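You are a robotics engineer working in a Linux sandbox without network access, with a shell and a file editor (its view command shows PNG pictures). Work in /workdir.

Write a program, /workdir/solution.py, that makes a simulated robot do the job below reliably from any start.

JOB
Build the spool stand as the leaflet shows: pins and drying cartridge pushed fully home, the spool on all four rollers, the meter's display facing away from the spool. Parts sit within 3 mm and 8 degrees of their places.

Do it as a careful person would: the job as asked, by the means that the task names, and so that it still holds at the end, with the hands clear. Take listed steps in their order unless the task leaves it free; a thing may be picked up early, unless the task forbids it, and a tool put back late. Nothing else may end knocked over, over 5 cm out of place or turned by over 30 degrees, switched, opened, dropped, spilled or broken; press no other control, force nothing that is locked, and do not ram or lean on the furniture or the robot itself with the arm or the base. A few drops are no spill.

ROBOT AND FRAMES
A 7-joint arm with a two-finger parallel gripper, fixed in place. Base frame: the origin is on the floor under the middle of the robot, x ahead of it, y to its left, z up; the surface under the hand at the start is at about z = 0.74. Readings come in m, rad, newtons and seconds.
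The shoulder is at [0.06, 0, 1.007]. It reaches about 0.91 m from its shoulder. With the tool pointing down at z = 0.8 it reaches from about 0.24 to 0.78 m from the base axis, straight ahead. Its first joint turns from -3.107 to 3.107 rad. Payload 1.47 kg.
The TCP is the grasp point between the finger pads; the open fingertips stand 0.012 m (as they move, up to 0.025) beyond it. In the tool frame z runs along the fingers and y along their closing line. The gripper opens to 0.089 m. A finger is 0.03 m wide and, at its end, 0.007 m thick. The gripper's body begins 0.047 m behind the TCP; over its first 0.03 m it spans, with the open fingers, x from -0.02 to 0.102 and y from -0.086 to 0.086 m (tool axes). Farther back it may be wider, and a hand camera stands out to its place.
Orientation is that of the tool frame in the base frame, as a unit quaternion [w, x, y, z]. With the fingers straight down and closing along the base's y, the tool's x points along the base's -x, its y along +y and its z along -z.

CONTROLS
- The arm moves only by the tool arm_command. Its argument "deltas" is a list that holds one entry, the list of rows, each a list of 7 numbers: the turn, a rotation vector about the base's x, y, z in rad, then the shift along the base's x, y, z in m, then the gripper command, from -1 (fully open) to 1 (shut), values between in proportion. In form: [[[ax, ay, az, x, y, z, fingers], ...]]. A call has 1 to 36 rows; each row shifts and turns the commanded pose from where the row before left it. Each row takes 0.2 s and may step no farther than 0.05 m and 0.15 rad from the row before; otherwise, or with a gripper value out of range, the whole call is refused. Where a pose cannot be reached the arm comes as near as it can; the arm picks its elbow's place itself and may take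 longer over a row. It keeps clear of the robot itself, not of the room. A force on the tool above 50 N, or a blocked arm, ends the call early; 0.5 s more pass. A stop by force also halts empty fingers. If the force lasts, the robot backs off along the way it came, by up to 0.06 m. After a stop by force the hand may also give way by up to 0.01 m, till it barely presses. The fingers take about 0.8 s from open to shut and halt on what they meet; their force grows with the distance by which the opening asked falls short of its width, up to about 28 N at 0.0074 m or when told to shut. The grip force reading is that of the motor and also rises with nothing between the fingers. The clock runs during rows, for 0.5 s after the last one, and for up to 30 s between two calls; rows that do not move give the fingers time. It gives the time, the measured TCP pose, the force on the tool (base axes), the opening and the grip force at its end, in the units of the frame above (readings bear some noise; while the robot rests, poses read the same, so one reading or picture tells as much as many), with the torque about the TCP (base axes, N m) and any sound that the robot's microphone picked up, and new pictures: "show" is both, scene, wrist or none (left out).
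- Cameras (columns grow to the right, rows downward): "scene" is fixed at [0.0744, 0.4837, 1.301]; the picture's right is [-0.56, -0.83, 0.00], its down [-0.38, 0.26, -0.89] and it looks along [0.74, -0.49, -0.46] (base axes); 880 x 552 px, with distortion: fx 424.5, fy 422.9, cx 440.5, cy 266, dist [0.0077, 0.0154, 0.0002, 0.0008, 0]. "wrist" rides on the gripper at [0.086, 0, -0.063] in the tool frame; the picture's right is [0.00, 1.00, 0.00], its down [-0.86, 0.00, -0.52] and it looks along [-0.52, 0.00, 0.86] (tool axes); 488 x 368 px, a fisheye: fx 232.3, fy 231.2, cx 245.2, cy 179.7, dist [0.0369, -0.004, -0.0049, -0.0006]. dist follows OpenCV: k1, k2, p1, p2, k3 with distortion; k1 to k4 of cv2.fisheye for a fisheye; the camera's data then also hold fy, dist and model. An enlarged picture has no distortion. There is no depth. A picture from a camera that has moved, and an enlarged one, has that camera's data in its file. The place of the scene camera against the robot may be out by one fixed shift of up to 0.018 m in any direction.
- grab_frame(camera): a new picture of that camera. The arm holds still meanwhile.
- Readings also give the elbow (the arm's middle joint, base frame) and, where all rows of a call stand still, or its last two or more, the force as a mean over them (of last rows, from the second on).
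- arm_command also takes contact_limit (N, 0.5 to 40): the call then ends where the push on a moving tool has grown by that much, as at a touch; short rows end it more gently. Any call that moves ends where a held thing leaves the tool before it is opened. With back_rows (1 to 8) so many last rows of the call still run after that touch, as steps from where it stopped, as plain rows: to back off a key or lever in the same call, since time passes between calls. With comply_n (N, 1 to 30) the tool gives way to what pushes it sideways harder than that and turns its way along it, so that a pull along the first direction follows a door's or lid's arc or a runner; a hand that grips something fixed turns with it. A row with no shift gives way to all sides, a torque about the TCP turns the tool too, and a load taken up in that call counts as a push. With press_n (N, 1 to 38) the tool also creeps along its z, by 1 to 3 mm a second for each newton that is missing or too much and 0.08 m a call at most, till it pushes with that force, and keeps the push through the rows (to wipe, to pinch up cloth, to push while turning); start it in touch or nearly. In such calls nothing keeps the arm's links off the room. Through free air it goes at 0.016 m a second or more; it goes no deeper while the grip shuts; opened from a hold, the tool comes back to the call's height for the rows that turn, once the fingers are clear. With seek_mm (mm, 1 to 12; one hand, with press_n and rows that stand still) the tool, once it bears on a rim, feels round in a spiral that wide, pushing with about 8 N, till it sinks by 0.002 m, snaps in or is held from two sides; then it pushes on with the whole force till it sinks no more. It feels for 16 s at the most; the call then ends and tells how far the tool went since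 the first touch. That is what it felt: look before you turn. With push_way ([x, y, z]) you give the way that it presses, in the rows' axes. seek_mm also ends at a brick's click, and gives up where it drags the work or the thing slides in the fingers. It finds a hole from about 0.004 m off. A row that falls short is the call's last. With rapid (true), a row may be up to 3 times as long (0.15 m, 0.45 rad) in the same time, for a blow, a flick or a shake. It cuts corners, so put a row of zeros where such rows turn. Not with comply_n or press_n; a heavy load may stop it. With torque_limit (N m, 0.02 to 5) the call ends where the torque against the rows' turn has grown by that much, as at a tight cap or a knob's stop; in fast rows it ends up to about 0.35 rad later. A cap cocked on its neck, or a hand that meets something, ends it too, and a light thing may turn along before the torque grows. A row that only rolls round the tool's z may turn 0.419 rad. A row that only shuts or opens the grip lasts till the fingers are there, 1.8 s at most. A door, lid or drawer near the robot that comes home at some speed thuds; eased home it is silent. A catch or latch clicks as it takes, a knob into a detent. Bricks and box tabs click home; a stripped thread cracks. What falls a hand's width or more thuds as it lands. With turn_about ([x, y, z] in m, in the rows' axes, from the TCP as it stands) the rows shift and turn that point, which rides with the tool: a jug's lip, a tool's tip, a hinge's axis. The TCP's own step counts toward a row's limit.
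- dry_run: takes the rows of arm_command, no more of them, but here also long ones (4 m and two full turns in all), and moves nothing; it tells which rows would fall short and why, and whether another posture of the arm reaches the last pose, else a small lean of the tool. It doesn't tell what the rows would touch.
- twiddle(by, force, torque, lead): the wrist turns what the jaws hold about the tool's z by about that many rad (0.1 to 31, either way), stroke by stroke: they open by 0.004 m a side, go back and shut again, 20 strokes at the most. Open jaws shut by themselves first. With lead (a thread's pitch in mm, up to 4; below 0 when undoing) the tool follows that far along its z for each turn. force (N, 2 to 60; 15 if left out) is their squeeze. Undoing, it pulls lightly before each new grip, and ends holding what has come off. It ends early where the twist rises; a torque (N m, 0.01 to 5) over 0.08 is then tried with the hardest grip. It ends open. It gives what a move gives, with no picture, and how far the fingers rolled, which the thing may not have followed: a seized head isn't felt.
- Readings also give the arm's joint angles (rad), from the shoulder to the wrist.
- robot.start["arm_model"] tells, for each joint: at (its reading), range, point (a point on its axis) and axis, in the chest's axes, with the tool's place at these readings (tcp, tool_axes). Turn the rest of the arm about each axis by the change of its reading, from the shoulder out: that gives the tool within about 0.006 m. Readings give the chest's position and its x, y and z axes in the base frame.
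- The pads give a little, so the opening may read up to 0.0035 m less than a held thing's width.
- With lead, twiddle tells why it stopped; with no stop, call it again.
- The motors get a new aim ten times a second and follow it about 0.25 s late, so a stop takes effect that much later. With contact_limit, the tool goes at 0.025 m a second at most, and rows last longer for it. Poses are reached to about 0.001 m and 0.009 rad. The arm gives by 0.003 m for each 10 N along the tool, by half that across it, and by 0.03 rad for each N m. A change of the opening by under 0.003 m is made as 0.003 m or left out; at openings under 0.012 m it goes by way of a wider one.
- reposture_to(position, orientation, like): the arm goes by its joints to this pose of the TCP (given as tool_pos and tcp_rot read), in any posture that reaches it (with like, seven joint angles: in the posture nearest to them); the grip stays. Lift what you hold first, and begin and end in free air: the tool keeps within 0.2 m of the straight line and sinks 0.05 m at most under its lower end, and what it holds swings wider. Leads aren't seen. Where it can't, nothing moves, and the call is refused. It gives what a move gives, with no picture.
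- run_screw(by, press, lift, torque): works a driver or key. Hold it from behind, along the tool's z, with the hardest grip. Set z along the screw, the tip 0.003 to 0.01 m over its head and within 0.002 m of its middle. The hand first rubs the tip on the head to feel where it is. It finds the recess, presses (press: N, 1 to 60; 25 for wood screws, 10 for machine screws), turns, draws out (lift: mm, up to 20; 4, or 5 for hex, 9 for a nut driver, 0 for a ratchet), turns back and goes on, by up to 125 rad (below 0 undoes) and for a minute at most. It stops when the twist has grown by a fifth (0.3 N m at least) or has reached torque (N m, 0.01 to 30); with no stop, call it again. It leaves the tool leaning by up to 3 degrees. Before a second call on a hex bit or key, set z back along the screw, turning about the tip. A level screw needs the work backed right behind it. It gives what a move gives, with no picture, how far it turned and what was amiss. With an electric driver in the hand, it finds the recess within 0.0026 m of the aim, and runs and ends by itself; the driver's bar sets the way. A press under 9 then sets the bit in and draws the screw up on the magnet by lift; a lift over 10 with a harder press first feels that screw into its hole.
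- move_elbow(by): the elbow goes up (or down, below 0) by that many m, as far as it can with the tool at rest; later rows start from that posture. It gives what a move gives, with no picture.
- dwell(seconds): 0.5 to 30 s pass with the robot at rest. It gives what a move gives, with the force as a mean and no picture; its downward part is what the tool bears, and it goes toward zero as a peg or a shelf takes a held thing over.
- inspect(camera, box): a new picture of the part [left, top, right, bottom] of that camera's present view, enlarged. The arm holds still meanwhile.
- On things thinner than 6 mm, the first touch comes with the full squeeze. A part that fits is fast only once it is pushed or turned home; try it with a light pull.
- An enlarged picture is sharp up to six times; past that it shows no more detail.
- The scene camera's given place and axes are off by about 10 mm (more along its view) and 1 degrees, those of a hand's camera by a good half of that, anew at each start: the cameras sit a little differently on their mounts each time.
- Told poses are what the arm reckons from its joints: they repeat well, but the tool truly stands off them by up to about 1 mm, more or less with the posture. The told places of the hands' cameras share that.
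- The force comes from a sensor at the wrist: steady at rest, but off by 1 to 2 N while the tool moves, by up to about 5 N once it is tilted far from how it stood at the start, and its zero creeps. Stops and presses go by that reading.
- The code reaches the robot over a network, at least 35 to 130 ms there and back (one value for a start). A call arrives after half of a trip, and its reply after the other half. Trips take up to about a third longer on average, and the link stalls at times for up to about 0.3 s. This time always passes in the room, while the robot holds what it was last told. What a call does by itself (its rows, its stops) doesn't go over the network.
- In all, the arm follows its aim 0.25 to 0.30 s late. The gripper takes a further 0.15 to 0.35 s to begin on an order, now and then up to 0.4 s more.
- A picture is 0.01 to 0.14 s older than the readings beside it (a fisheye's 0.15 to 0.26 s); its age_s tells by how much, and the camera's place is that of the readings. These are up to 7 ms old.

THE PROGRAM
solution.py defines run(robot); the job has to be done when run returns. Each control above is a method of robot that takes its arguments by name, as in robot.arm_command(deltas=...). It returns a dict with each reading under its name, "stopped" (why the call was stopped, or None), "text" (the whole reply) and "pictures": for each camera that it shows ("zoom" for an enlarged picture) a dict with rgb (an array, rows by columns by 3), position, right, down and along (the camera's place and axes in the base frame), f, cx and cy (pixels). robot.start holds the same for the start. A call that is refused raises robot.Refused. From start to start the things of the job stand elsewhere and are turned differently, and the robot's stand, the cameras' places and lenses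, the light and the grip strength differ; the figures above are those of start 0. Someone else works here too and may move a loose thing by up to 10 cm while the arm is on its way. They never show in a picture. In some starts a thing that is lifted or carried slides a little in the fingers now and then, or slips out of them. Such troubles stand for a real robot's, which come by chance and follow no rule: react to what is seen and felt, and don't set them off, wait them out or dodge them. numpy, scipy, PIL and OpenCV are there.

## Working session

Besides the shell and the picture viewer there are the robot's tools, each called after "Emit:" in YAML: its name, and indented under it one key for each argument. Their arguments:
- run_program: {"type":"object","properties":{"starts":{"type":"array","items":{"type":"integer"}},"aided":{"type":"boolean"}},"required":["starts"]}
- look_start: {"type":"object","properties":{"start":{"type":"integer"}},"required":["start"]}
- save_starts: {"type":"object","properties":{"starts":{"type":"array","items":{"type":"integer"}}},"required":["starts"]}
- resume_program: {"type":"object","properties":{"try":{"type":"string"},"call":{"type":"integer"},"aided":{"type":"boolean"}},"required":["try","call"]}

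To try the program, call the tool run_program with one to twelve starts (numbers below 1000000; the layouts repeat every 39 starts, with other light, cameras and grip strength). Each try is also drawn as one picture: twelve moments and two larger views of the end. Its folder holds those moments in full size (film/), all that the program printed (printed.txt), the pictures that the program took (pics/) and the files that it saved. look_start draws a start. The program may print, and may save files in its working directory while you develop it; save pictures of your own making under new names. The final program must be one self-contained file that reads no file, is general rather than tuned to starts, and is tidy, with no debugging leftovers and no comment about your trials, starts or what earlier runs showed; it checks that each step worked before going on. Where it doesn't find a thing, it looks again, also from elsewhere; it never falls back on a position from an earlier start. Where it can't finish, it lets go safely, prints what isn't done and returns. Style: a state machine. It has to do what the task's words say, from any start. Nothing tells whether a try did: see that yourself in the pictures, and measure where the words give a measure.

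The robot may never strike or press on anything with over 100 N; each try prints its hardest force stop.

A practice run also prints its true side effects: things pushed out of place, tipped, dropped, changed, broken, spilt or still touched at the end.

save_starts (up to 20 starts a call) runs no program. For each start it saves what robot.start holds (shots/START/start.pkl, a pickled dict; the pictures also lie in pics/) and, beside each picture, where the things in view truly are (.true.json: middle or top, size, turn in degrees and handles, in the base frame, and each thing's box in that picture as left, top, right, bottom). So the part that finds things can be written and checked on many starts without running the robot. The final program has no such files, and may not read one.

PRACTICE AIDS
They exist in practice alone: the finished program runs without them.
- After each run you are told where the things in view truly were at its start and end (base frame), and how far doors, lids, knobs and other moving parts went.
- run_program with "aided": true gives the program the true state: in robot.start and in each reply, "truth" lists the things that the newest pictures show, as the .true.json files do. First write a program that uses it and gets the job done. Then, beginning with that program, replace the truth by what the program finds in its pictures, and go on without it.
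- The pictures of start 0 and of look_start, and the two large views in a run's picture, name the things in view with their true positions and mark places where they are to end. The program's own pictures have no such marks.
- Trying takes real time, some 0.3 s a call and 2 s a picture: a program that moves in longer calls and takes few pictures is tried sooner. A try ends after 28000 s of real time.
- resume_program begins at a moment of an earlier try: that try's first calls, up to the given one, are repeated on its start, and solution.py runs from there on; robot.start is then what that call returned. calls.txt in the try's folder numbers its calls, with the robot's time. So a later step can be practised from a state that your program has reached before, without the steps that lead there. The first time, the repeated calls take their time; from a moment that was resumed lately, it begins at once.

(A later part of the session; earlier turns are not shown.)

```bash
cd /workdir; cat src/c_vision.py
```

```text
# ---------------------------------------------------------------- pictures

MOUNT = pose(turn(Y * -0.54324) @ turn(Z * math.pi / 2), (0.08613, 0, -0.06374))
TABLE_COLOUR = np.array([115, 140, 112], np.float32)
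HUES = {BLUE: (207, 22, 0.30), ORANGE: (18, 10, 0.48), YELLOW: (44, 12, 0.42),
        GREEN: (118, 20, 0.38), RED: (-2, 10, 0.36)}


def ramp(x, middle, width):
    return np.clip((x - middle) / width + 0.5, 0, 1)


def table_gain(rgb, otherwise):
    """Channel gains that bring the table top to its usual colour, whatever the light."""
    smooth = cv2.GaussianBlur(rgb.astype(np.float32), (0, 0), 1)
    r, g, b = smooth.transpose(2, 0, 1)
    table = (g > 1.05 * r) & (g > 1.04 * b) & (g > 50) & (g < 1.6 * r)
    return TABLE_COLOUR / np.median(smooth[table], axis=0) if table.mean() > 0.1 else otherwise


def sample(image, pixels):
    pixels = pixels.astype(np.float32)
    return cv2.remap(image, pixels[..., 0], pixels[..., 1], cv2.INTER_LINEAR, borderMode=cv2.BORDER_REPLICATE)


class Lens:
    def __init__(self, picture):
        self.focal = np.array([picture["f"], picture.get("fy", picture["f"])])
        self.centre = np.array([picture["cx"], picture["cy"]])
        self.size = np.array(picture["rgb"].shape[1::-1])
        self.fisheye = picture.get("model") == "fisheye"
        self.dist = np.asarray(picture.get("dist", np.zeros(5)), float)

    def project(self, points):
        xy = points[..., :2] / np.maximum(points[..., 2:], 1e-3)
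        r = np.maximum(norm(xy, axis=-1, keepdims=True), 1e-9)
        k = self.dist
        if self.fisheye:
            a = np.arctan(r)
            xy = xy / r * a * (1 + k[0] * a ** 2 + k[1] * a ** 4 + k[2] * a ** 6 + k[3] * a ** 8)
        else:
            xy = xy * (1 + k[0] * r ** 2 + k[1] * r ** 4)
        return xy * self.focal + self.centre

    def ray(self, pixel):
        want = (np.asarray(pixel, float) - self.centre) / self.focal
        xy = want.copy()
        for _ in range(25):
            xy += want - (self.project(np.r_[xy, 1]) - self.centre) / self.focal
        return unit(np.r_[xy, 1])

    def shows(self, pixels, border=5):
        inside = ((pixels > border) & (pixels < self.size - border)).all(-1)
        if self.fisheye:
            inside &= norm((pixels - self.centre) / self.focal, axis=-1) < 1.05
        return inside


class View:
    """A picture, where its camera stood, and the things that may hide a part in it."""

    def __init__(self, picture, gain, mount_error=np.eye(4), reading=None):
        axes = Rotation.from_matrix(np.c_[picture["right"], picture["down"], picture["along"]]).as_matrix()
        self.told, self.hand = pose(axes, picture["position"]), []
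        if reading:
            self.tool = pose(axes @ MOUNT[:3, :3].T, reading["tool_pos"])
            self.told = self.tool @ MOUNT
            self.hand = [(hand_shapes(round(reading["opening"] / MM)).seen, self.tool)]
        self.mount(mount_error)
        self.lens = Lens(picture)
        self.rgb = (picture["rgb"] * gain).astype(np.float32)
        self.soft = cv2.GaussianBlur(np.sqrt(self.rgb) * 16, (0, 0), 0.7)
        self.maps = {}

    def mount(self, error):
        self.camera = self.told @ error
        self.eye = self.camera[:3, 3]

    def project(self, points):
        return self.lens.project((points - self.eye) @ self.camera[:3, :3])

    def on_level(self, pixel, z):
        ray = self.camera[:3, :3] @ self.lens.ray(pixel)
        return self.eye + ray * (z - self.eye[2]) / min(ray[2], -1e-3)

    def shows(self, points, others=()):
        """Which points lie in the picture, hidden neither by the hand nor by other shapes."""
        shown = self.lens.shows(self.project(points)) & ((points - self.eye) @ self.camera[:3, 2] > 0)
        for shape, T in [*self.hand, *others]:
            shown &= ~shape.crosses(apply(inv(T), points), apply(inv(T), self.eye), grow=2 * MM)
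        return shown

    def scale(self, point):
        """Pixels to the metre at a point."""
        across = self.camera[:3, :2].T * MM
        return norm(self.project(point + across) - self.project(point), axis=1).mean() / MM

    def tone(self, tone):
        """For each pixel, from 0 to 1, how well it has that colour."""
        if "hsv" not in self.maps:
            smooth = cv2.GaussianBlur(self.rgb, (0, 0), 0.7) / 255
            self.maps["hsv"] = cv2.cvtColor(smooth, cv2.COLOR_RGB2HSV).transpose(2, 0, 1)
        if tone not in self.maps:
            hue, saturation, value = self.maps["hsv"]
            if tone == BLACK:
                share = ramp(-value, -0.28, 0.1) * ramp(-saturation * value, -0.06, 0.03)
            elif tone == WHITE:
                warm = ramp(-abs(hue - 45), -30, 16) * ramp(value, 0.56, 0.12)
                share = np.maximum(warm, 0.45 * ramp(-saturation, -0.11, 0.05) * ramp(value, 0.25, 0.1))
            elif tone == MAT:
                share = ramp(-abs(hue - 112), -32, 10) * ramp(-abs(saturation - 0.23), -0.13, 0.04)
            else:
                middle, spread, least = HUES[tone]
                off = abs((hue - middle + 180) % 360 - 180)
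                share = ramp(-off, -spread, 6) * ramp(saturation, least, 0.16) * ramp(saturation * value, 0.055, 0.03)
            self.maps[tone] = share.astype(np.float32)
        return self.maps[tone]

    def reduced(self, tone, cell):
        """A colour map, or with tone None the edges' doubled directions, in cells of that many pixels."""
        if (tone, cell) not in self.maps:
            full = self.soft if tone is None else self.tone(tone)
            small = cv2.resize(full, None, fx=1 / cell, fy=1 / cell, interpolation=cv2.INTER_AREA)
            if tone is None:
                gx, gy = (cv2.Sobel(small, cv2.CV_32F, *d) / 8 for d in ((1, 0), (0, 1)))
                energy = (gx * gx + gy * gy).sum(2)
                small = np.dstack([(gx * gx - gy * gy).sum(2), 2 * (gx * gy).sum(2)]) / (energy + 60)[..., None]
            self.maps[tone, cell] = small
        return self.maps[tone, cell]


# ---------------------------------------------------------------- fitting shapes to pictures

class Outline:
    """The edges of a shape that a view shows, as pixels with outward normals."""

    def __init__(self, view, shape, T, others=(), most=700):
        eye = apply(inv(T), view.eye)
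        ray = eye - shape.points
        front0, front1 = (ray * shape.side0).sum(1) > 0, (ray * shape.side1).sum(1) > 0
        rim = front0 != front1
        i = np.flatnonzero(rim | (shape.sharp & front0 & front1))
        self.thinned = max(1.0, len(i) / (2 * most))
        i = i[np.arange(0, len(i), self.thinned).astype(int)]
        i = i[~shape.crosses(shape.points[i], eye)]
        whole = max(shape.length[i].sum(), 1e-9)
        i = i[view.lens.shows(view.project(apply(T, shape.points[i])))]
        for other, place in list(others) + view.hand:
            to_other = inv(place) @ T
            grow = -1e-4 if other is shape else 3e-4
            i = i[~other.crosses(apply(to_other, shape.points[i]), apply(to_other, eye), 0.01, grow)]
        self.seen = shape.length[i].sum() / whole
        self.points, self.rim, self.tone = shape.points[i], rim[i], shape.tone[i]
        self.pixels = view.project(apply(T, self.points))
        along = view.project(apply(T, self.points + 1e-4 * shape.along[i])) - self.pixels
        stretch = np.maximum(norm(along, axis=1), 1e-9)
        self.weight = stretch / 1e-4 * shape.length[i] * self.thinned
        out = np.cross(shape.along[i], ray[i])
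        out *= (np.sign((out * (shape.side0 + shape.side1)[i]).sum(1)) / np.maximum(norm(out, axis=1), 1e-12))[:, None]
        normal = along[:, ::-1] * [1, -1] / stretch[:, None]
        outward = view.project(apply(T, self.points + 1e-4 * out)) - self.pixels
        self.normals = normal * np.where((normal * outward).sum(1) < 0, -1, 1)[:, None]
        self.outer = self.rim & (self.tone != PLAIN)
        for tone in set(self.tone[self.outer]):
            j = np.flatnonzero(self.outer & (self.tone == tone))
            self.outer[j] = ~shape.crosses(self.points[j] + 8e-4 * out[j], eye, -2.0, tone=tone)

    def __len__(self):
        return len(self.points)


def best_shift(view, outline, reach):
    """The shift in pixels that lays an outline best on the picture's edges and colours, and its score."""
    cell = 1 if reach <= 14 else 2 ** math.ceil(math.log2(reach / 14))
    steps = np.arange(-math.ceil(reach / cell), math.ceil(reach / cell) + 1)
    shifts = np.stack(np.meshgrid(steps, steps), -1).reshape(1, -1, 2)
    every = slice(None, None, 1 + len(outline) // 300)
    at = ((outline.pixels[every] + 0.5) / cell - 0.5)[:, None] + shifts
    normals, outer, tones = outline.normals[every], outline.outer[every], outline.tone[every]
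    weight = outline.weight[every] * np.where(outline.rim[every], 1, 0.5)
    doubled = np.c_[normals[:, 0] ** 2 - normals[:, 1] ** 2, 2 * normals[:, 0] * normals[:, 1]]
    score = weight @ (sample(view.reduced(None, cell), at) * doubled[:, None]).sum(2) / weight.sum()
    for tone in set(tones[outer]):
        j = outer & (tones == tone)
        colour, aside = view.reduced(tone, cell), 1.5 * normals[j][:, None]
        score += weight[j] @ (sample(colour, at[j] - aside) - sample(colour, at[j] + aside)) / weight[outer].sum()
    k = np.argmax(score - 0.05 * (norm(shifts[0], axis=1) * cell / reach) ** 2)
    return shifts[0, k] * cell, score[k]


def edge_offsets(view, outline, reach):
    """Along each normal, the way to the likeliest edge, and that edge's strength."""
    steps = np.arange(-reach - 1, reach + 1.01, 0.5)
    across = outline.normals[:, None] * steps[None, :, None]
    along = outline.normals[:, ::-1] * [1, -1]
    profile = sum(sample(view.soft, (outline.pixels + d * along)[:, None] + across) for d in (-1.5, 0, 1.5)) / 3
    slope = norm(profile[:, 2:] - profile[:, :-2], axis=2)
    before, middle, after, steps = slope[:, :-2], slope[:, 1:-1], slope[:, 2:], steps[2:-2]
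    peak = (middle >= before) & (middle > after) & (middle > 1.5)
    liking = np.where(peak, np.sqrt(middle) * np.exp(-(steps / reach) ** 2), 0)
    rows, k = np.arange(len(outline)), liking.argmax(1)
    fine = 0.25 * ((before - after) / np.minimum(before - 2 * middle + after, -1e-6))[rows, k]
    found = liking[rows, k] > 0
    return np.where(found, steps[k] + fine, reach), np.where(found, middle[rows, k], 0)


def pixel_rates(view, points, T):
    """How the points' pixels move with each of the six nudges of T."""
    here = view.project(apply(T, points))
    return np.stack([view.project(apply(nudged(T, 1e-5 * e), points)) - here for e in np.eye(6)], -1) / 1e-5


def spread(shift, turns, axes=np.eye(3)):
    """Covariance of a pose from its deviations along (mm) and about (degrees) the given axes."""
    sigma = np.r_[np.ones(3) * shift * MM, np.radians(np.ones(3) * turns)]
    both = np.kron(np.eye(2), axes)
    return both @ np.diag(sigma ** 2) @ both.T


class Fit:
    """A shape laid onto its edges in some views, starting from a pose known as well as the covariance says."""

    def __init__(self, views, shape, T, covariance, others=()):
        self.views, self.shape, self.others = views, shape, others
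        self.T, self.guess, self.prior = T, T, inv(covariance)
        self.match = self.sharp = self.colour = self.score = self.seen = 0.0

    def outlines(self, most=700):
        both = [(view, Outline(view, self.shape, self.T, self.others, most)) for view in self.views]
        return [(view, outline) for view, outline in both if len(outline) > 8]

    def step(self, matrix, vector):
        self.T = nudged(self.T, np.linalg.solve(matrix + self.prior, vector + self.prior @ change(self.T, self.guess)))

    def slide(self, reach):
        """Shifts the shape, without turning it, to the best place within reach."""
        while reach:
            matrix, vector, matches = np.zeros((6, 6)), np.zeros(6), []
            for view, outline in self.outlines(300):
                middle = outline.points.mean(0)
                shift, match = best_shift(view, outline, max(3.0, reach * view.scale(apply(self.T, middle))))
                rates = pixel_rates(view, middle, self.T) * [1, 1, 1, 0, 0, 0]
                matrix += rates.T @ rates
                vector += rates.T @ shift
                matches.append(match * min(1.0, 2 * outline.seen))
            self.match = np.mean(matches) if matches else 0.0
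            self.step(matrix, vector)
            reach = reach / 4 if reach > 8 * MM else 0
        return self

    def polish(self, first=()):
        """Draws the shape's edges onto those of the pictures, looking less far (mm) each round."""
        for reach in (*first, 2.0, 1.4, 1.0, 0.7, 0.5, 0.4, 0.4):
            matrix, vector = np.zeros((6, 6)), np.zeros(6)
            for view, outline in self.outlines():
                reach_px = max(1.5, round(2 * reach * MM * view.scale(apply(self.T, self.shape.middle))) / 2)
                offset, strength = edge_offsets(view, outline, reach_px)
                rates = (pixel_rates(view, outline.points, self.T) * outline.normals[:, :, None]).sum(1)
                weight = outline.weight * np.minimum(strength / 8, 1) * np.where(outline.rim, 0.02, 0.01)
                left = offset
                for width in (1.0, 0.6, 0.4):
                    robust = weight / (1 + (left / (width * reach_px)) ** 2) ** 2
                    part, pull = rates.T @ (rates * robust[:, None]), rates.T @ (robust * offset)
                    trial = np.linalg.solve(part + self.prior, pull + self.prior @ change(self.T, self.guess))
                    left = offset - rates @ trial
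                matrix += part
                vector += pull
            self.step(matrix, vector)
        return self.judge()

    def judge(self):
        """Shares of the rim that lie on an edge (sharp) and have the right colour inside (colour)."""
        sharp, colour, rim, outer, self.seen = 0.0, 0.0, 1e-9, 1e-9, 0.0
        for view, outline in self.outlines():
            scale = view.scale(apply(self.T, self.shape.middle))
            close = max(0.9, 0.3 * MM * scale)
            offset, strength = edge_offsets(view, outline, round(4 * close) / 2)
            weight = outline.weight * np.where(outline.rim, 1, 0.3)
            sharp += weight @ ((abs(offset) < close) * np.minimum(strength / 5, 1))
            rim += weight.sum()
            for tone in set(outline.tone[outline.outer]):
                j = outline.outer & (outline.tone == tone)
                inside = outline.pixels[j] - outline.normals[j] * max(1.5, 0.7 * MM * scale)
                colour += outline.weight[j] @ sample(view.tone(tone), inside[:, None])[:, 0]
                outer += outline.weight[j].sum()
            self.seen = max(self.seen, outline.seen)
        self.sharp, self.colour = sharp / rim, colour / outer
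        self.score = self.sharp + 0.5 * self.colour
        return self


def best_fit(views, shape, guesses, covariance, reach, others=(), keep=3):
    fits = sorted((Fit(views, shape, T, covariance, others).slide(reach) for T in guesses), key=lambda f: -f.match)
    first = (4, 3) if reach > 0.015 else ()
    return max((fit.polish(first) for fit in fits[:keep]), key=lambda fit: fit.score)


def fan(T, half, step, axis=Z):
    """T turned about an axis in steps (degrees) to both sides."""
    return [nudged(T, np.r_[0, 0, 0, axis * math.radians(a)]) for a in np.arange(-half, half + 1e-6, step)]
```

```bash
cd /workdir; cat src/d_arm.py src/e_parts.py
```

```text
# ---------------------------------------------------------------- the arm

WIDEST = 0.0888


class Chain:
    """The arm's joints, used with the elbow up."""

    def __init__(self, start):
        model = start["arm_model"]
        chest = pose(np.array(start["chest axes"]).T, start["chest position"])
        self.zero, self.limits = np.array(model["at"]), np.array(model["range"])
        self.points = apply(chest, model["point"])
        self.axes = np.array([unit(chest[:3, :3] @ axis) for axis in model["axis"]])
        self.tool = chest @ pose(turn(turn_of(np.array(model["tool_axes"]).T)), model["tcp"])
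        self.shoulder = self.points[1]

    def forward(self, joints):
        """The tool's pose, a point on each joint's axis, and those axes."""
        T, points, axes = np.eye(4), np.zeros((7, 3)), np.zeros((7, 3))
        for k, (point, axis, by) in enumerate(zip(self.points, self.axes, joints - self.zero)):
            points[k], axes[k] = apply(T, point), T[:3, :3] @ axis
            R = turn(axis * by)
            T = T @ pose(R, point - R @ point)
        return T @ self.tool, points, axes

    def bearing(self, point):
        return heading(point - self.shoulder)

    def within_reach(self, T):
        return norm(T[:3, 3] - 0.247 * T[:3, 2] - self.shoulder) < 0.71 and norm(T[:2, 3]) > 0.25

    def solve(self, T):
        """Joint angles that reach a tool pose with some travel to spare, or None."""
        if not self.within_reach(T):
            return None
        joints = np.array([self.bearing(T[:3, 3] - 0.15 * T[:3, 2]), 0.1, 0, 2.1, 0, 1.0, 0])
        here = self.forward(joints)[0]
        x = swing(T[:3, 2], here[:3, 2]) @ T[:3, 0]
        joints[6] = math.atan2(x @ here[:3, 1], x @ here[:3, 0])
        free = [0, 1, 3, 4, 5, 6]
        for _ in range(25):
            here, points, axes = self.forward(joints)
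            miss = change(here, T) * [1, 1, 1, 0.3, 0.3, 0.3]
            if norm(miss) < 1e-3:
                joints[6] = wrap(joints[6])
                spare = np.minimum(joints - self.limits[:, 0], self.limits[:, 1] - joints).min()
                return joints if spare > 0.15 and norm(points[4] - self.shoulder) < 0.638 else None
            rates = np.c_[np.cross(axes, here[:3, 3] - points), 0.3 * axes][free]
            step = np.linalg.solve(rates @ rates.T + 1e-4 * np.eye(6), rates @ miss)
            joints[free] += step / max(1.0, abs(step).max() / 0.5)
        return None


class Arm:
    """Moves the tool through poses and keeps track of the pose that it was last sent to."""

    def __init__(self, robot):
        self.robot = robot
        self.chain = Chain(robot.start)
        self.reading = robot.start
        self.aim = self.tool
        self.fingers = -1.0

    @property
    def tool(self):
        w, x, y, z = self.reading["tcp_rot"]
        return pose(Rotation.from_quat([x, y, z, w]).as_matrix(), self.reading["tool_pos"])

    @property
    def joints(self):
        return np.array(self.reading["joint angles"])

    @property
    def opening(self):
        return self.reading["opening"]

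    @property
    def force(self):
        return np.array(self.reading["force"])

    def send(self, poses, **options):
        """Runs a row to each of the poses; tells whether all of them ran."""
        for first in range(0, len(poses), 36):
            path, rows = [self.aim], []
            for T in poses[first:first + 36]:
                step = np.round(change(path[-1], T), 4)
                path.append(nudged(path[-1], step))
                rows.append([*step[3:].tolist(), *step[:3].tolist(), self.fingers])
            self.reading = self.robot.arm_command(deltas=[rows], **options)
            if self.reading["stopped"]:
                self.aim = self.nearest(path)
                return False
            self.aim = path[-1]
        return True

    def nearest(self, path):
        tool = self.tool
        poses = path[:1] + [T for a, b in zip(path, path[1:]) for T in between(a, b, apart(a, b)[0] / 10 + 1e-5, 0.01)]
        return min(poses, key=lambda T: norm(change(T, tool) * [1, 1, 1, 0.1, 0.1, 0.1]))

    def move(self, *goals, step=0.04, **options):
        poses = [T for a, b in zip((self.aim, *goals), goals) for T in between(a, b, step)]
        return self.send(poses + poses[-1:], **options)

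    def seek(self, way, force, width):
        """Presses along a direction and feels round for the opening."""
        self.send([self.aim] * 3, press_n=force, seek_mm=width, push_way=way.tolist())
        self.aim = self.tool

    def shift(self, way, **options):
        return self.move(moved(self.aim, way), **options)

    def set_opening(self, width):
        self.fingers = float(np.clip(1 - 2 * width / WIDEST, -1, 1))
        self.send([self.aim])

    def reposture(self, T, joints):
        x, y, z, w = Rotation.from_matrix(T[:3, :3]).as_quat().tolist()
        self.reading = self.robot.reposture_to(position=T[:3, 3].tolist(), orientation=[w, x, y, z],
                                               like=joints.tolist())
        self.aim = self.tool

    def raise_elbow(self):
        """Brings the elbow back up if it has swung to one side."""
        shoulder, wrist = self.chain.shoulder, self.chain.forward(self.joints)[1][4]
        if abs((self.reading["elbow"] - shoulder) @ unit(np.cross(wrist - shoulder, Z))) > 0.07:
            self.reading = self.robot.move_elbow(by=0.3)
            self.aim = self.tool


# ---------------------------------------------------------------- the parts and the leaflet's steps

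Grip = namedtuple("Grip", "T width cost")
Rest = namedtuple("Rest", "rotation height period")
Holder = namedtuple("Holder", "height xs ys top")
Step = namedtuple("Step", "name kind seat")
UPRIGHT, ON_END, ON_FACE = np.eye(3), turn(Y * math.pi / 2), turn(X * math.pi / 2)
LEANS = (0, 15, 30, 45)
BOTH_WAYS = (0, -15, 15, -30, 30, -45, 45)


def grips(point, forward, width, leans, beyond, room=99, cost=0.0):
    """Ways to hold a part at a point, in its own axes (mm, degrees).

    The fingers come down leaning towards forward, end beyond the point, and stay within room of it on that side.
    """
    found = []
    for lean in np.radians(leans):
        s, c = math.sin(lean), math.cos(lean)
        approach, across = forward * s - Z * c, forward * c + Z * s
        depth = min(beyond, (room - 3 * c) / s) if s > 0 else beyond
        back = max(0, 16 - (room - depth * s) / c)
        place = (np.array(point) + approach * depth - across * back) * MM - approach * tip_depth(width * MM)
        found += [Grip(pose(np.c_[x, np.cross(approach, x), approach], place), width * MM, cost)
                  for x in (across, -across)]
    return found


class Kind:
    """What is known of a sort of part. Round parts lie along their x axis; lengths are given in mm.

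    areas bound its patch in a picture, entry is its way from first touch to home, rests are the ways it can lie,
    and squeezes are the grips that press it home against what takes it.
    """

    def __init__(self, name, shape, tones, areas, entry, rests, grips, holder=None, squeezes=(), is_round=False,
                 reversible=False):
        self.name, self.shape, self.tones, self.areas = name, shape, tones, areas
        self.entry, self.rests, self.grips, self.squeezes = entry * MM, rests, grips, squeezes
        self.is_round, self.pushed = is_round, bool(squeezes)
        rolls = np.radians(np.arange(0, 360, 10)) if is_round else [0]
        self.twins = [level((0, 0, 0), yaw) @ pose(turn(X * roll))
                      for yaw in ([0, math.pi] if reversible else [0]) for roll in rolls]
        self.holder = holder and Shape([(PLAIN, box(holder.xs, holder.ys, (-holder.height, holder.top)))], step=2)
        self.stored = Rest(UPRIGHT, holder.height, 180 if reversible else 360) if holder else rests[0]

    def like(self, T, other):
        """Of the poses that look the same as T, the one nearest to the other."""
        T = min((T @ twin for twin in self.twins), key=lambda twin: -np.trace(twin[:3, :3].T @ other[:3, :3]))
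        return pose(swing(other[:3, 0], T[:3, 0]) @ other[:3, :3], T[:3, 3]) if self.is_round else T


ROLLER = Kind("roller", roller_shape(), [ORANGE], (90, 1100), entry=24.5, is_round=True, reversible=True,
              rests=[Rest(UPRIGHT, 15, 180), Rest(ON_END, 6, 1)],
              holder=Holder(23.6, (-9.5, 9.5), (-10.5, 10.5), -9),
              grips=grips((0, 0, 0), X, 30, LEANS, 8) + grips((0, 0, 0), X, 30, (30, 45, 60), 8, 4.8, 1))
PIN = Kind("pin", pin_shape(), [YELLOW], (60, 500), entry=25, is_round=True,
           rests=[Rest(UPRIGHT, 8, 360), Rest(turn(Y * 0.168), 6.8, 360), Rest(ON_END.T, 19, 1)],
           holder=Holder(23.5, (-16, 14), (-4.5, 4.5), -4),
           grips=grips((-12.5, 0, 0), X, 16, LEANS, 6, 4.5), squeezes=grips((-0.5, 0, 4), Y, 37, [0], 0))
GUIDE = Kind("guide", guide_shape(), [GREEN], (120, 2000), entry=12, reversible=True,
             rests=[Rest(UPRIGHT, 37, 180), Rest(ON_FACE, 6, 360), Rest(turn(Y * 1.539), 10.2, 360)],
             holder=Holder(41.5, (-12.3, 12.3), (-9.3, 9.3), -28.5),
             grips=grips((0, 0, 26), X, 12, LEANS, 14) + grips((0, 0, 18), X, 12, (45, 60), 8, 8, 1)
             + grips((0, 0, 2), Y, 18, (45, 60), 8, 4.8, 1))
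METER = Kind("meter", meter_shape(), [BLACK], (200, 1700), entry=8,
             rests=[Rest(UPRIGHT, 16, 180), Rest(ON_FACE, 7, 360), Rest(ON_END, 16, 360),
                    Rest(ON_FACE @ ON_FACE, 16, 180)],
             grips=grips((0, 0, 6), X, 14, BOTH_WAYS[:3], 8) + grips((0, 0, 8), X, 14, BOTH_WAYS[3:], 3, cost=0.3)
             + grips((0, 0, 6), Y, 32, BOTH_WAYS[:5], 7, cost=0.5)
             + grips((0, 0, 10), Y, 32, (45, 60), 6, 5.8, 1) + grips((0, 0, 10), -Y, 32, (45, 60), 6, 5.8, 1))
SPOOL = Kind("spool", spool_shape(), [RED, BLACK], (3500, 26000), entry=8, is_round=True, reversible=True,
             rests=[Rest(UPRIGHT, 70, 180), Rest(ON_END, 21.8, 1)],
             holder=Holder(87.5, (-40, 40), (-50, 50), -57),
             grips=grips((0, 0, 48), Y, 44, [0], 18))
CARTRIDGE = Kind("cartridge", cartridge_shape(), [WHITE], (700, 5000), entry=40, is_round=True,
                 rests=[Rest(turn(Y * 0.108), 27.7, 360), Rest(ON_END, 29.5, 1)],
                 holder=Holder(36, (-22, 32), (-27, 27), -20),
                 grips=grips((-21.5, 0, 0), X, 22, LEANS + (60,), 8, 6), squeezes=grips((9.8, 0, 17), Y, 47, [0], 0))
KINDS = [SPOOL, CARTRIDGE, ROLLER, PIN, GUIDE, METER]


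def seat(x, y, z, yaw=0.0):
    return level(np.array([x, y, z]) * MM, yaw)


FORKS = [(side, y) for y in FORK_ROWS for side in (-1, 1)]
HUB_Y = sum(FORK_ROWS) / 2
HUB_Z = AXLE_Z - 1 + math.sqrt(82.5 ** 2 - (FORK_ROWS[1] - HUB_Y) ** 2)
STEPS = [*(Step(f"roller {n + 1}", ROLLER, seat(side * FORK_X, y, AXLE_Z - 1.3)) for n, (side, y) in enumerate(FORKS)),
         *(Step(f"pin {n + 1}", PIN, seat(side * (FORK_OUTSIDE - 6), y, AXLE_Z, math.pi * (side > 0)))
           for n, (side, y) in enumerate(FORKS)),
         Step("guide", GUIDE, seat(*GUIDE_SOCKET, PLATE_Z + 37)),
         Step("meter", METER, seat(*METER_SOCKET, PLATE_Z + 16)),
         Step("spool", SPOOL, seat(0, HUB_Y, HUB_Z)),
         Step("cartridge", CARTRIDGE, seat(11.4, HUB_Y, HUB_Z, math.pi))]
```

```bash
cd /workdir; cat src/f_world.py src/g_eyes.py
```

```text
# ---------------------------------------------------------------- the work place and ways through it

FAR = 0.02
STAND_OFF = 0.05
JAW_ROOM = 0.012


class Thing:
    """A loose part: it lies in one of its usual ways (settled), perhaps in its holder, or anyhow."""

    def __init__(self, kind, T, settled=False, stored=False):
        self.kind, self.T, self.settled, self.stored = kind, T, settled, stored

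    def holder(self):
        return [(self.kind.holder, level(self.T[:3, 3], heading(self.T[:3, 0])))] if self.stored else []


def backed(T, distance):
    """A tool pose drawn back along the fingers."""
    return moved(T, -distance * T[:3, 2])


def lean_cost(T):
    lean = angle(T[:3, 2], -Z)
    return (lean / 0.55) ** 2 if lean < 1.2 else math.inf


def gap_between(shape, T, solids):
    """The least distance, up to FAR, from a shape to the table and to some solids."""
    least = min(FAR, apply(T, shape.hull)[:, 2].min() - TABLE)
    for other, place in solids:
        there = inv(place) @ T
        if least > 0 and norm(apply(there, shape.middle) - other.middle) < shape.radius + other.radius + FAR:
            for a, b, b_in_a in ((other, shape, there), (shape, other, inv(there))):
                points = apply(b_in_a, b.sparse)
                points = points[((points > a.hull.min(0) - FAR) & (points < a.hull.max(0) + FAR)).all(1)]
                least = a.gaps(points, FAR).min(initial=least) if len(points) else least
    return least


class World:
    """Where things are believed to be, and where the hand can go among them."""

    def __init__(self, chain):
        self.chain = chain
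        self.base = self.leaflet = self.table = None
        self.loose, self.empty_holders, self.bare_spots = [], [], []
        self.seated = {}

    def built(self, without=None):
        """The base and the parts on it, as shapes with their poses."""
        parts = [(step.kind.shape, self.base @ self.seated[step.name]) for step in STEPS
                 if step.name in self.seated and step is not without]
        return [] if self.base is None else [(BASE, self.base)] + parts

    def solids(self):
        leaflet = [] if self.leaflet is None else [(LEAFLET, self.leaflet)]
        holders = [holder for thing in self.loose for holder in thing.holder()] + self.empty_holders
        return leaflet + self.built() + holders + [(thing.kind.shape, thing.T) for thing in self.loose]

    def over_base(self, point):
        return bool((abs(apply(inv(self.base), point)[:2]) < [0.07, 0.11]).all())

    def over_table(self, point, margin=0.0):
        return cv2.pointPolygonTest(self.table, (float(point[0]), float(point[1])), True) > margin

    def goal(self, step):
        """Where a step's part belongs; the cartridge goes by where the spool really sits."""
        if step.kind is CARTRIDGE and "spool" in self.seated:
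            return self.base @ self.seated["spool"] @ inv(STEPS[-2].seat) @ step.seat
        return self.base @ step.seat

    def hides(self, point, eye):
        """Whether something tall stands in or near a line of sight."""
        return any(shape.crosses(apply(inv(T), [point]), apply(inv(T), eye), 0.3, 0.015)[0]
                   for shape, T in self.solids() if shape in (LEAFLET, SPOOL.shape, GUIDE.shape))

    def gaps(self, T, opening, solids):
        hand = hand_shapes(round(opening / MM))
        return gap_between(hand.fingers, T, solids), gap_between(hand.bulk, T, solids)

    def strain(self, T, opening, back):
        """The cost of working at a tool pose that is come to from a little way back; infinite if it can't be."""
        if apply(T, hand_shapes(round(opening / MM)).fingers.hull)[:, 2].min() < TABLE + 0.5 * MM:
            return math.inf
        postures = [self.chain.solve(near) for near in (T, moved(T, back), moved(T, Z * 0.05))]
        if any(joints is None for joints in postures):
            return math.inf
        solids = self.solids()
        fingers, bulk = np.min([self.gaps(moved(T, back * t), opening, solids) for t in (0, 0.5, 1)], axis=0)
        if fingers < 0.5 * MM or bulk < 3 * MM:
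            return math.inf
        twisted, stretched = (postures[0][6] / 3) ** 4, max(0, 1.0 - postures[0][3])
        blind = self.hides(apply(T, Z * 0.025), apply(T, MOUNT[:3, 3]))
        return 0.3 * twisted + 0.5 * stretched + 0.6 * (1 - bulk / FAR) ** 2 + 0.6 * blind

    def cheapest(self, poses, opening, back=lambda T: -STAND_OFF * T[:3, 2], limit=math.inf):
        """Of some tool poses, the best one to work at and its cost; no pose if all cost more than the limit."""
        best = None
        for T in sorted(poses, key=lean_cost):
            if lean_cost(T) >= limit:
                break
            cost = lean_cost(T) + self.strain(T, opening, back(T))
            if cost < limit:
                best, limit = T, cost
        return best, (math.inf if best is None else limit)

    def placing(self, kind, goal, held, width, limit=math.inf):
        """The best tool pose that brings a part, held so in the hand, to a goal."""
        way = goal[:3, 0] if kind.pushed else -Z
        return self.cheapest([goal @ twin @ inv(held) for twin in kind.twins], width + JAW_ROOM,
                             lambda T: -way * (kind.entry + 0.005), limit)

    def grasping(self, thing, goal):
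        """The best grip that both takes a part and brings it to a goal, its tool pose, and the cost."""
        kind, best, limit = thing.kind, (None, None), math.inf
        upright = kind.like(thing.T, level((0, 0, 0), heading(thing.T[:3, 0])))
        for grip in sorted(kind.grips, key=lambda grip: grip.cost):
            T, taking = self.cheapest([upright @ twin @ grip.T for twin in kind.twins], grip.width + JAW_ROOM,
                                      limit=limit - grip.cost)
            if T is not None:
                cost = grip.cost + taking + self.placing(kind, goal, inv(grip.T), grip.width, limit - grip.cost - taking)[1]
                if cost < limit:
                    best, limit = (grip, T), cost
        return *best, limit

    def route(self, start, roll, goal, opening, load):
        """Poses that lead up, across and down to a goal, as low as is clear; roll is the last joint's angle."""
        joints, solids = self.chain.solve(goal), self.solids()
        if joints is None:
            return None
        spin = wrap(self.chain.bearing(goal[:3, 3]) - self.chain.bearing(start[:3, 3])) - (joints[6] - roll)
        D = goal[:3, :3] @ start[:3, :3].T
        spin += wrap(math.atan2(D[1, 0] - D[0, 1], D[0, 0] + D[1, 1]) - spin)
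        rest = turn_of(start[:3, :3].T @ turn(-Z * spin) @ goal[:3, :3])

        def clear(T, margin, laden):
            carried = gap_between(load[0], T @ load[1], solids) if load and laden else FAR
            return min(carried, *self.gaps(T, opening, solids)) > margin

        def over(T, height):
            places = [np.r_[T[:2, 3] - pull * unit(T[:2, 3]), height] for pull in (0, 0.03, 0.06, 0.1, 0.15)]
            reached = (p for p in places if norm(p - T[:3, 3]) < 0.01 or self.chain.solve(pose(T[:3, :3], p)) is not None)
            return next(reached, places[2])

        lowest = max(start[2, 3], goal[2, 3])
        for height in np.arange(lowest, max(lowest, 1.12) + 0.01, 0.025):
            a, b = over(start, height), over(goal, height)
            count = 1 + int(max(norm(b - a) / 0.035, (abs(spin) + norm(rest)) / 0.135))
            across = []
            for t in np.linspace(0, 1, count + 1):
                place = a + t * (b - a)
                place[:2] *= max(1.0, min(0.32, norm(a[:2]), norm(b[:2])) / norm(place[:2]))
                across.append(pose(turn(Z * spin * t) @ start[:3, :3] @ turn(rest * t), place))
            if (all(clear(T, 0.015, True) for T in across)
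                    and all(clear(T, 0, norm((T - start)[:2, 3]) > MM) for T in between(start, across[0], 0.02))
                    and all(clear(T, 0, True) for T in between(across[-1], goal, 0.02))):
                return across + [goal]
        return None


# ---------------------------------------------------------------- looking

GOOD_FIT, SURE_FIT = 0.85, 1.2
CELL = 0.01


class Eyes:
    """Takes pictures with the hand's camera."""

    def __init__(self, arm):
        self.arm = arm
        picture = arm.robot.start["pictures"]["wrist"]
        self.lens = Lens(picture)
        self.gain = table_gain(picture["rgb"], np.ones(3, np.float32))
        self.mount_error = np.eye(4)

    def view(self, picture):
        """The colour cast is taken from wide pictures only, as glare pales the table in close ones."""
        gain = table_gain(picture["rgb"], self.gain)
        self.gain = gain if picture.get("model") == "fisheye" else self.gain * gain[1] / self.gain[1]
        return View(picture, self.gain, self.mount_error, self.arm.reading)

    def frame(self):
        return self.view(self.arm.robot.grab_frame(camera="wrist")["pictures"]["wrist"])

    def zoom(self, point, radius):
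        there = apply(inv(self.arm.tool @ MOUNT @ self.mount_error), point)
        half = np.clip(self.lens.focal[0] * math.atan(radius / norm(there)), 24, self.lens.size[1] / 2 - 1)
        middle = np.clip(self.lens.project(there), half, self.lens.size - half)
        window = [int(v) for v in (*(middle - half), *(middle + half))]
        return self.view(self.arm.robot.inspect(camera="wrist", box=window)["pictures"]["zoom"])

    def calibrate(self, views, base):
        """Finds how the camera sits on its mount from views of the base, which lies flat; gives the base's pose."""
        def misses(x):
            each = [change(told @ twist(x[:6]) @ there, level((*x[6:8], TABLE), x[8])) for told, there in seen]
            return np.r_[np.ravel(each / np.repeat([0.0005, 0.003], 3)), x[:6] / np.repeat([0.008, 0.015], 3)]

        for reach in (0.03, 0.006):
            fits = [best_fit([view], BASE, fan(base, 4, 2), spread(20, 3), reach) for view in views]
            seen = [(view.told, inv(view.camera) @ fit.T) for view, fit in zip(views, fits) if fit.score > GOOD_FIT]
            if len(seen) < 3:
                return None
            x = least_squares(misses, np.r_[np.zeros(6), base[:2, 3], heading(base[:3, 0])], loss="soft_l1").x
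            self.mount_error, base = twist(x[:6]), level((*x[6:8], TABLE), x[8])
            for view in views:
                view.mount(self.mount_error)
        return base if abs(misses(x)).max() < 6 else None


def viewpoint(point, yaw, tilt, distance):
    """The tool pose that aims the camera at a point from the side of yaw, the fingers tilted away from the robot."""
    rotation = turn(unit(np.cross(point, Z)) * tilt) @ hand_down(yaw)
    return pose(rotation, point - rotation @ (MOUNT[:3, 3] + distance * MOUNT[:3, 2]))


def display_agrees(view, T):
    """Whether the meter's face towards the camera is light or dark, as it would be with the meter at T."""
    side = np.sign(apply(inv(T), view.eye)[1])
    face = np.array([(x, 7 * side, z) for x in np.linspace(-10, 10, 15) for z in np.linspace(0, 10, 8)]) * MM
    dark = sample(view.tone(BLACK), view.project(apply(T, face))[None]).mean()
    return (dark < 0.65) == (side < 0)


def blobs(view, tones, height):
    """Patches of some colours: where each would be at a height over the table, and its area in square mm."""
    mask = (np.max([view.tone(tone) for tone in tones], axis=0) > 0.5).astype(np.uint8)
    if WHITE in tones or len(tones) > 1:
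        mask = cv2.morphologyEx(mask, cv2.MORPH_CLOSE, np.ones((3, 3), np.uint8))
    _, _, stats, middles = cv2.connectedComponentsWithStats(mask)
    found = []
    for pixels, middle in zip(stats[1:, cv2.CC_STAT_AREA], middles[1:]):
        if pixels >= 8:
            point = view.on_level(middle, TABLE + height * MM)
            if norm(point[:2]) < 1.1:
                found.append((point, pixels / (view.scale(point) * MM) ** 2))
    return found


def chart(views, tone, points):
    """How much each point has a colour, as a mean over the views that show it."""
    shown = np.array([view.shows(points) for view in views])
    shares = [sample(view.tone(tone), view.project(points).reshape(-1, 10, 2)).ravel() for view in views]
    return (shown * shares).sum(0) / np.maximum(shown.sum(0), 1)


def map_table(views):
    """The table top's outline, spots with nothing near them, and the pose of the leaflet if it is seen."""
    steps = np.arange(-110, 110) * CELL
    points = np.stack([*np.meshgrid(steps, steps), np.full((len(steps),) * 2, TABLE)], -1)
    mat, paper = (chart(views, tone, points.reshape(-1, 3)).reshape(points.shape[:2]).astype(np.float32)
                  for tone in (MAT, WHITE))
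    top = cv2.morphologyEx((mat > 0.5).astype(np.uint8), cv2.MORPH_OPEN, np.ones((3, 3), np.uint8))
    count, labels, stats, _ = cv2.connectedComponentsWithStats(top)
    if count < 2:
        return None
    top = labels == 1 + stats[1:, cv2.CC_STAT_AREA].argmax()
    outline = cv2.convexHull(points[top][:, :2].astype(np.float32))
    edge = points[(cv2.dilate(top.astype(np.uint8), np.ones((5, 5))) > 0) & (cv2.dilate(paper, np.ones((5, 5))) > 0.6)]
    along = np.linspace(-0.2, 0.2, 15)
    marks = [(paper - mat, [(x, 0.012) for x in along]), (mat - paper, [(x, -0.012) for x in along]),
             (mat - paper, [(x, y) for x in (-0.25, -0.23, 0.23, 0.25) for y in (0, 0.01)])]
    best, leaflet = 1.5, None
    for yaw in np.radians(np.arange(0, 360, 2)):
        R = turn(Z * yaw)
        spots = edge[edge @ R[:, 1] > 0.6 * norm(edge[:, :2], axis=1)]
        if len(spots):
            score = sum(sample(image, (spots[:, None, :2] + np.array(offsets) @ R[:2, :2].T - steps[0]) / CELL).mean(1)
                        for image, offsets in marks)
            if score.max() > best:
                best, leaflet = score.max(), pose(R, spots[score.argmax()])
    bare = cv2.distanceTransform(top.astype(np.uint8), cv2.DIST_L2, 3) * CELL > 0.06
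    return outline, list(points[::3, ::3][bare[::3, ::3]]), leaflet


def flat(T):
    return level((*T[:2, 3], TABLE), heading(T[:3, 0]))


def find_base(views, others):
    patches = [(area, point, view) for view in views for point, area in blobs(view, [BLUE], 15) if area > 8000]
    if not patches:
        return None
    _, point, view = max(patches, key=lambda patch: patch[0])
    guesses = fan(level((*point[:2], TABLE)), 180, 6)
    fit = best_fit([view], BASE, guesses, spread([30, 30, 4], [0.5, 0.5, 5]), 0.04, others, keep=6)
    return flat(fit.T) if fit.score > 0.6 else None


def doubt(kind, T, shift, turns, axes=np.eye(3)):
    """The covariance of a part's pose; a round part is not let roll, as that can't be seen."""
    covariance = spread(shift, turns, axes)
    if kind.is_round:
        keep = np.eye(6)
        keep[3:, 3:] -= 0.999 * np.outer(T[:3, 0], T[:3, 0])
        covariance = keep @ covariance @ keep
    return covariance


def refit(views, thing, others, reach):
    """Fits a loose part anew near where it is believed to be."""
    slack = ([8, 8, 0.5], [0.1, 0.1, 6]) if thing.settled else ([8, 8, 6], [8, 8, 8])
    return best_fit(views, thing.kind.shape, fan(thing.T, 8, 4), doubt(thing.kind, thing.T, *slack), reach,
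                    others + thing.holder())


def identify(views, kind, point, floors, others):
    """The part near a point, in whichever way it rests on one of some levels; None if it isn't there."""
    ways = [(rest, floor) for floor in floors for rest in kind.rests] + [(kind.stored, TABLE)] * bool(kind.holder)
    guesses = []
    for rest, floor in ways:
        place = views[0].on_level(views[0].project(point), floor + rest.height * MM)
        poses = [pose(turn(Z * yaw) @ rest.rotation, place) for yaw in np.radians(np.arange(0, rest.period, 12))]
        fits = [Fit(views, kind.shape, T, doubt(kind, T, [20, 20, 0.5], [1, 1, 10]), others) for T in poses]
        fits.sort(key=lambda fit: -fit.slide(0.012 + 0.35 * kind.shape.radius).match)
        guesses += [Thing(kind, fit.T, True, rest is kind.stored and bool(kind.holder)) for fit in fits[:2]]
    found = sorted(((refit(views, thing, others, 0.005), thing) for thing in guesses), key=lambda pair: -pair[0].score)
    if found[0][0].score < SURE_FIT:
        askew = [Thing(kind, fit.T) for fit, _ in found[:4]]
        found += [(refit(views, thing, others, 0.016), thing) for thing in askew]
    fit, thing = max(found, key=lambda pair: pair[0].score + 0.1 * pair[1].settled)
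    thing.T = fit.T
    return thing if fit.score > GOOD_FIT else None
```

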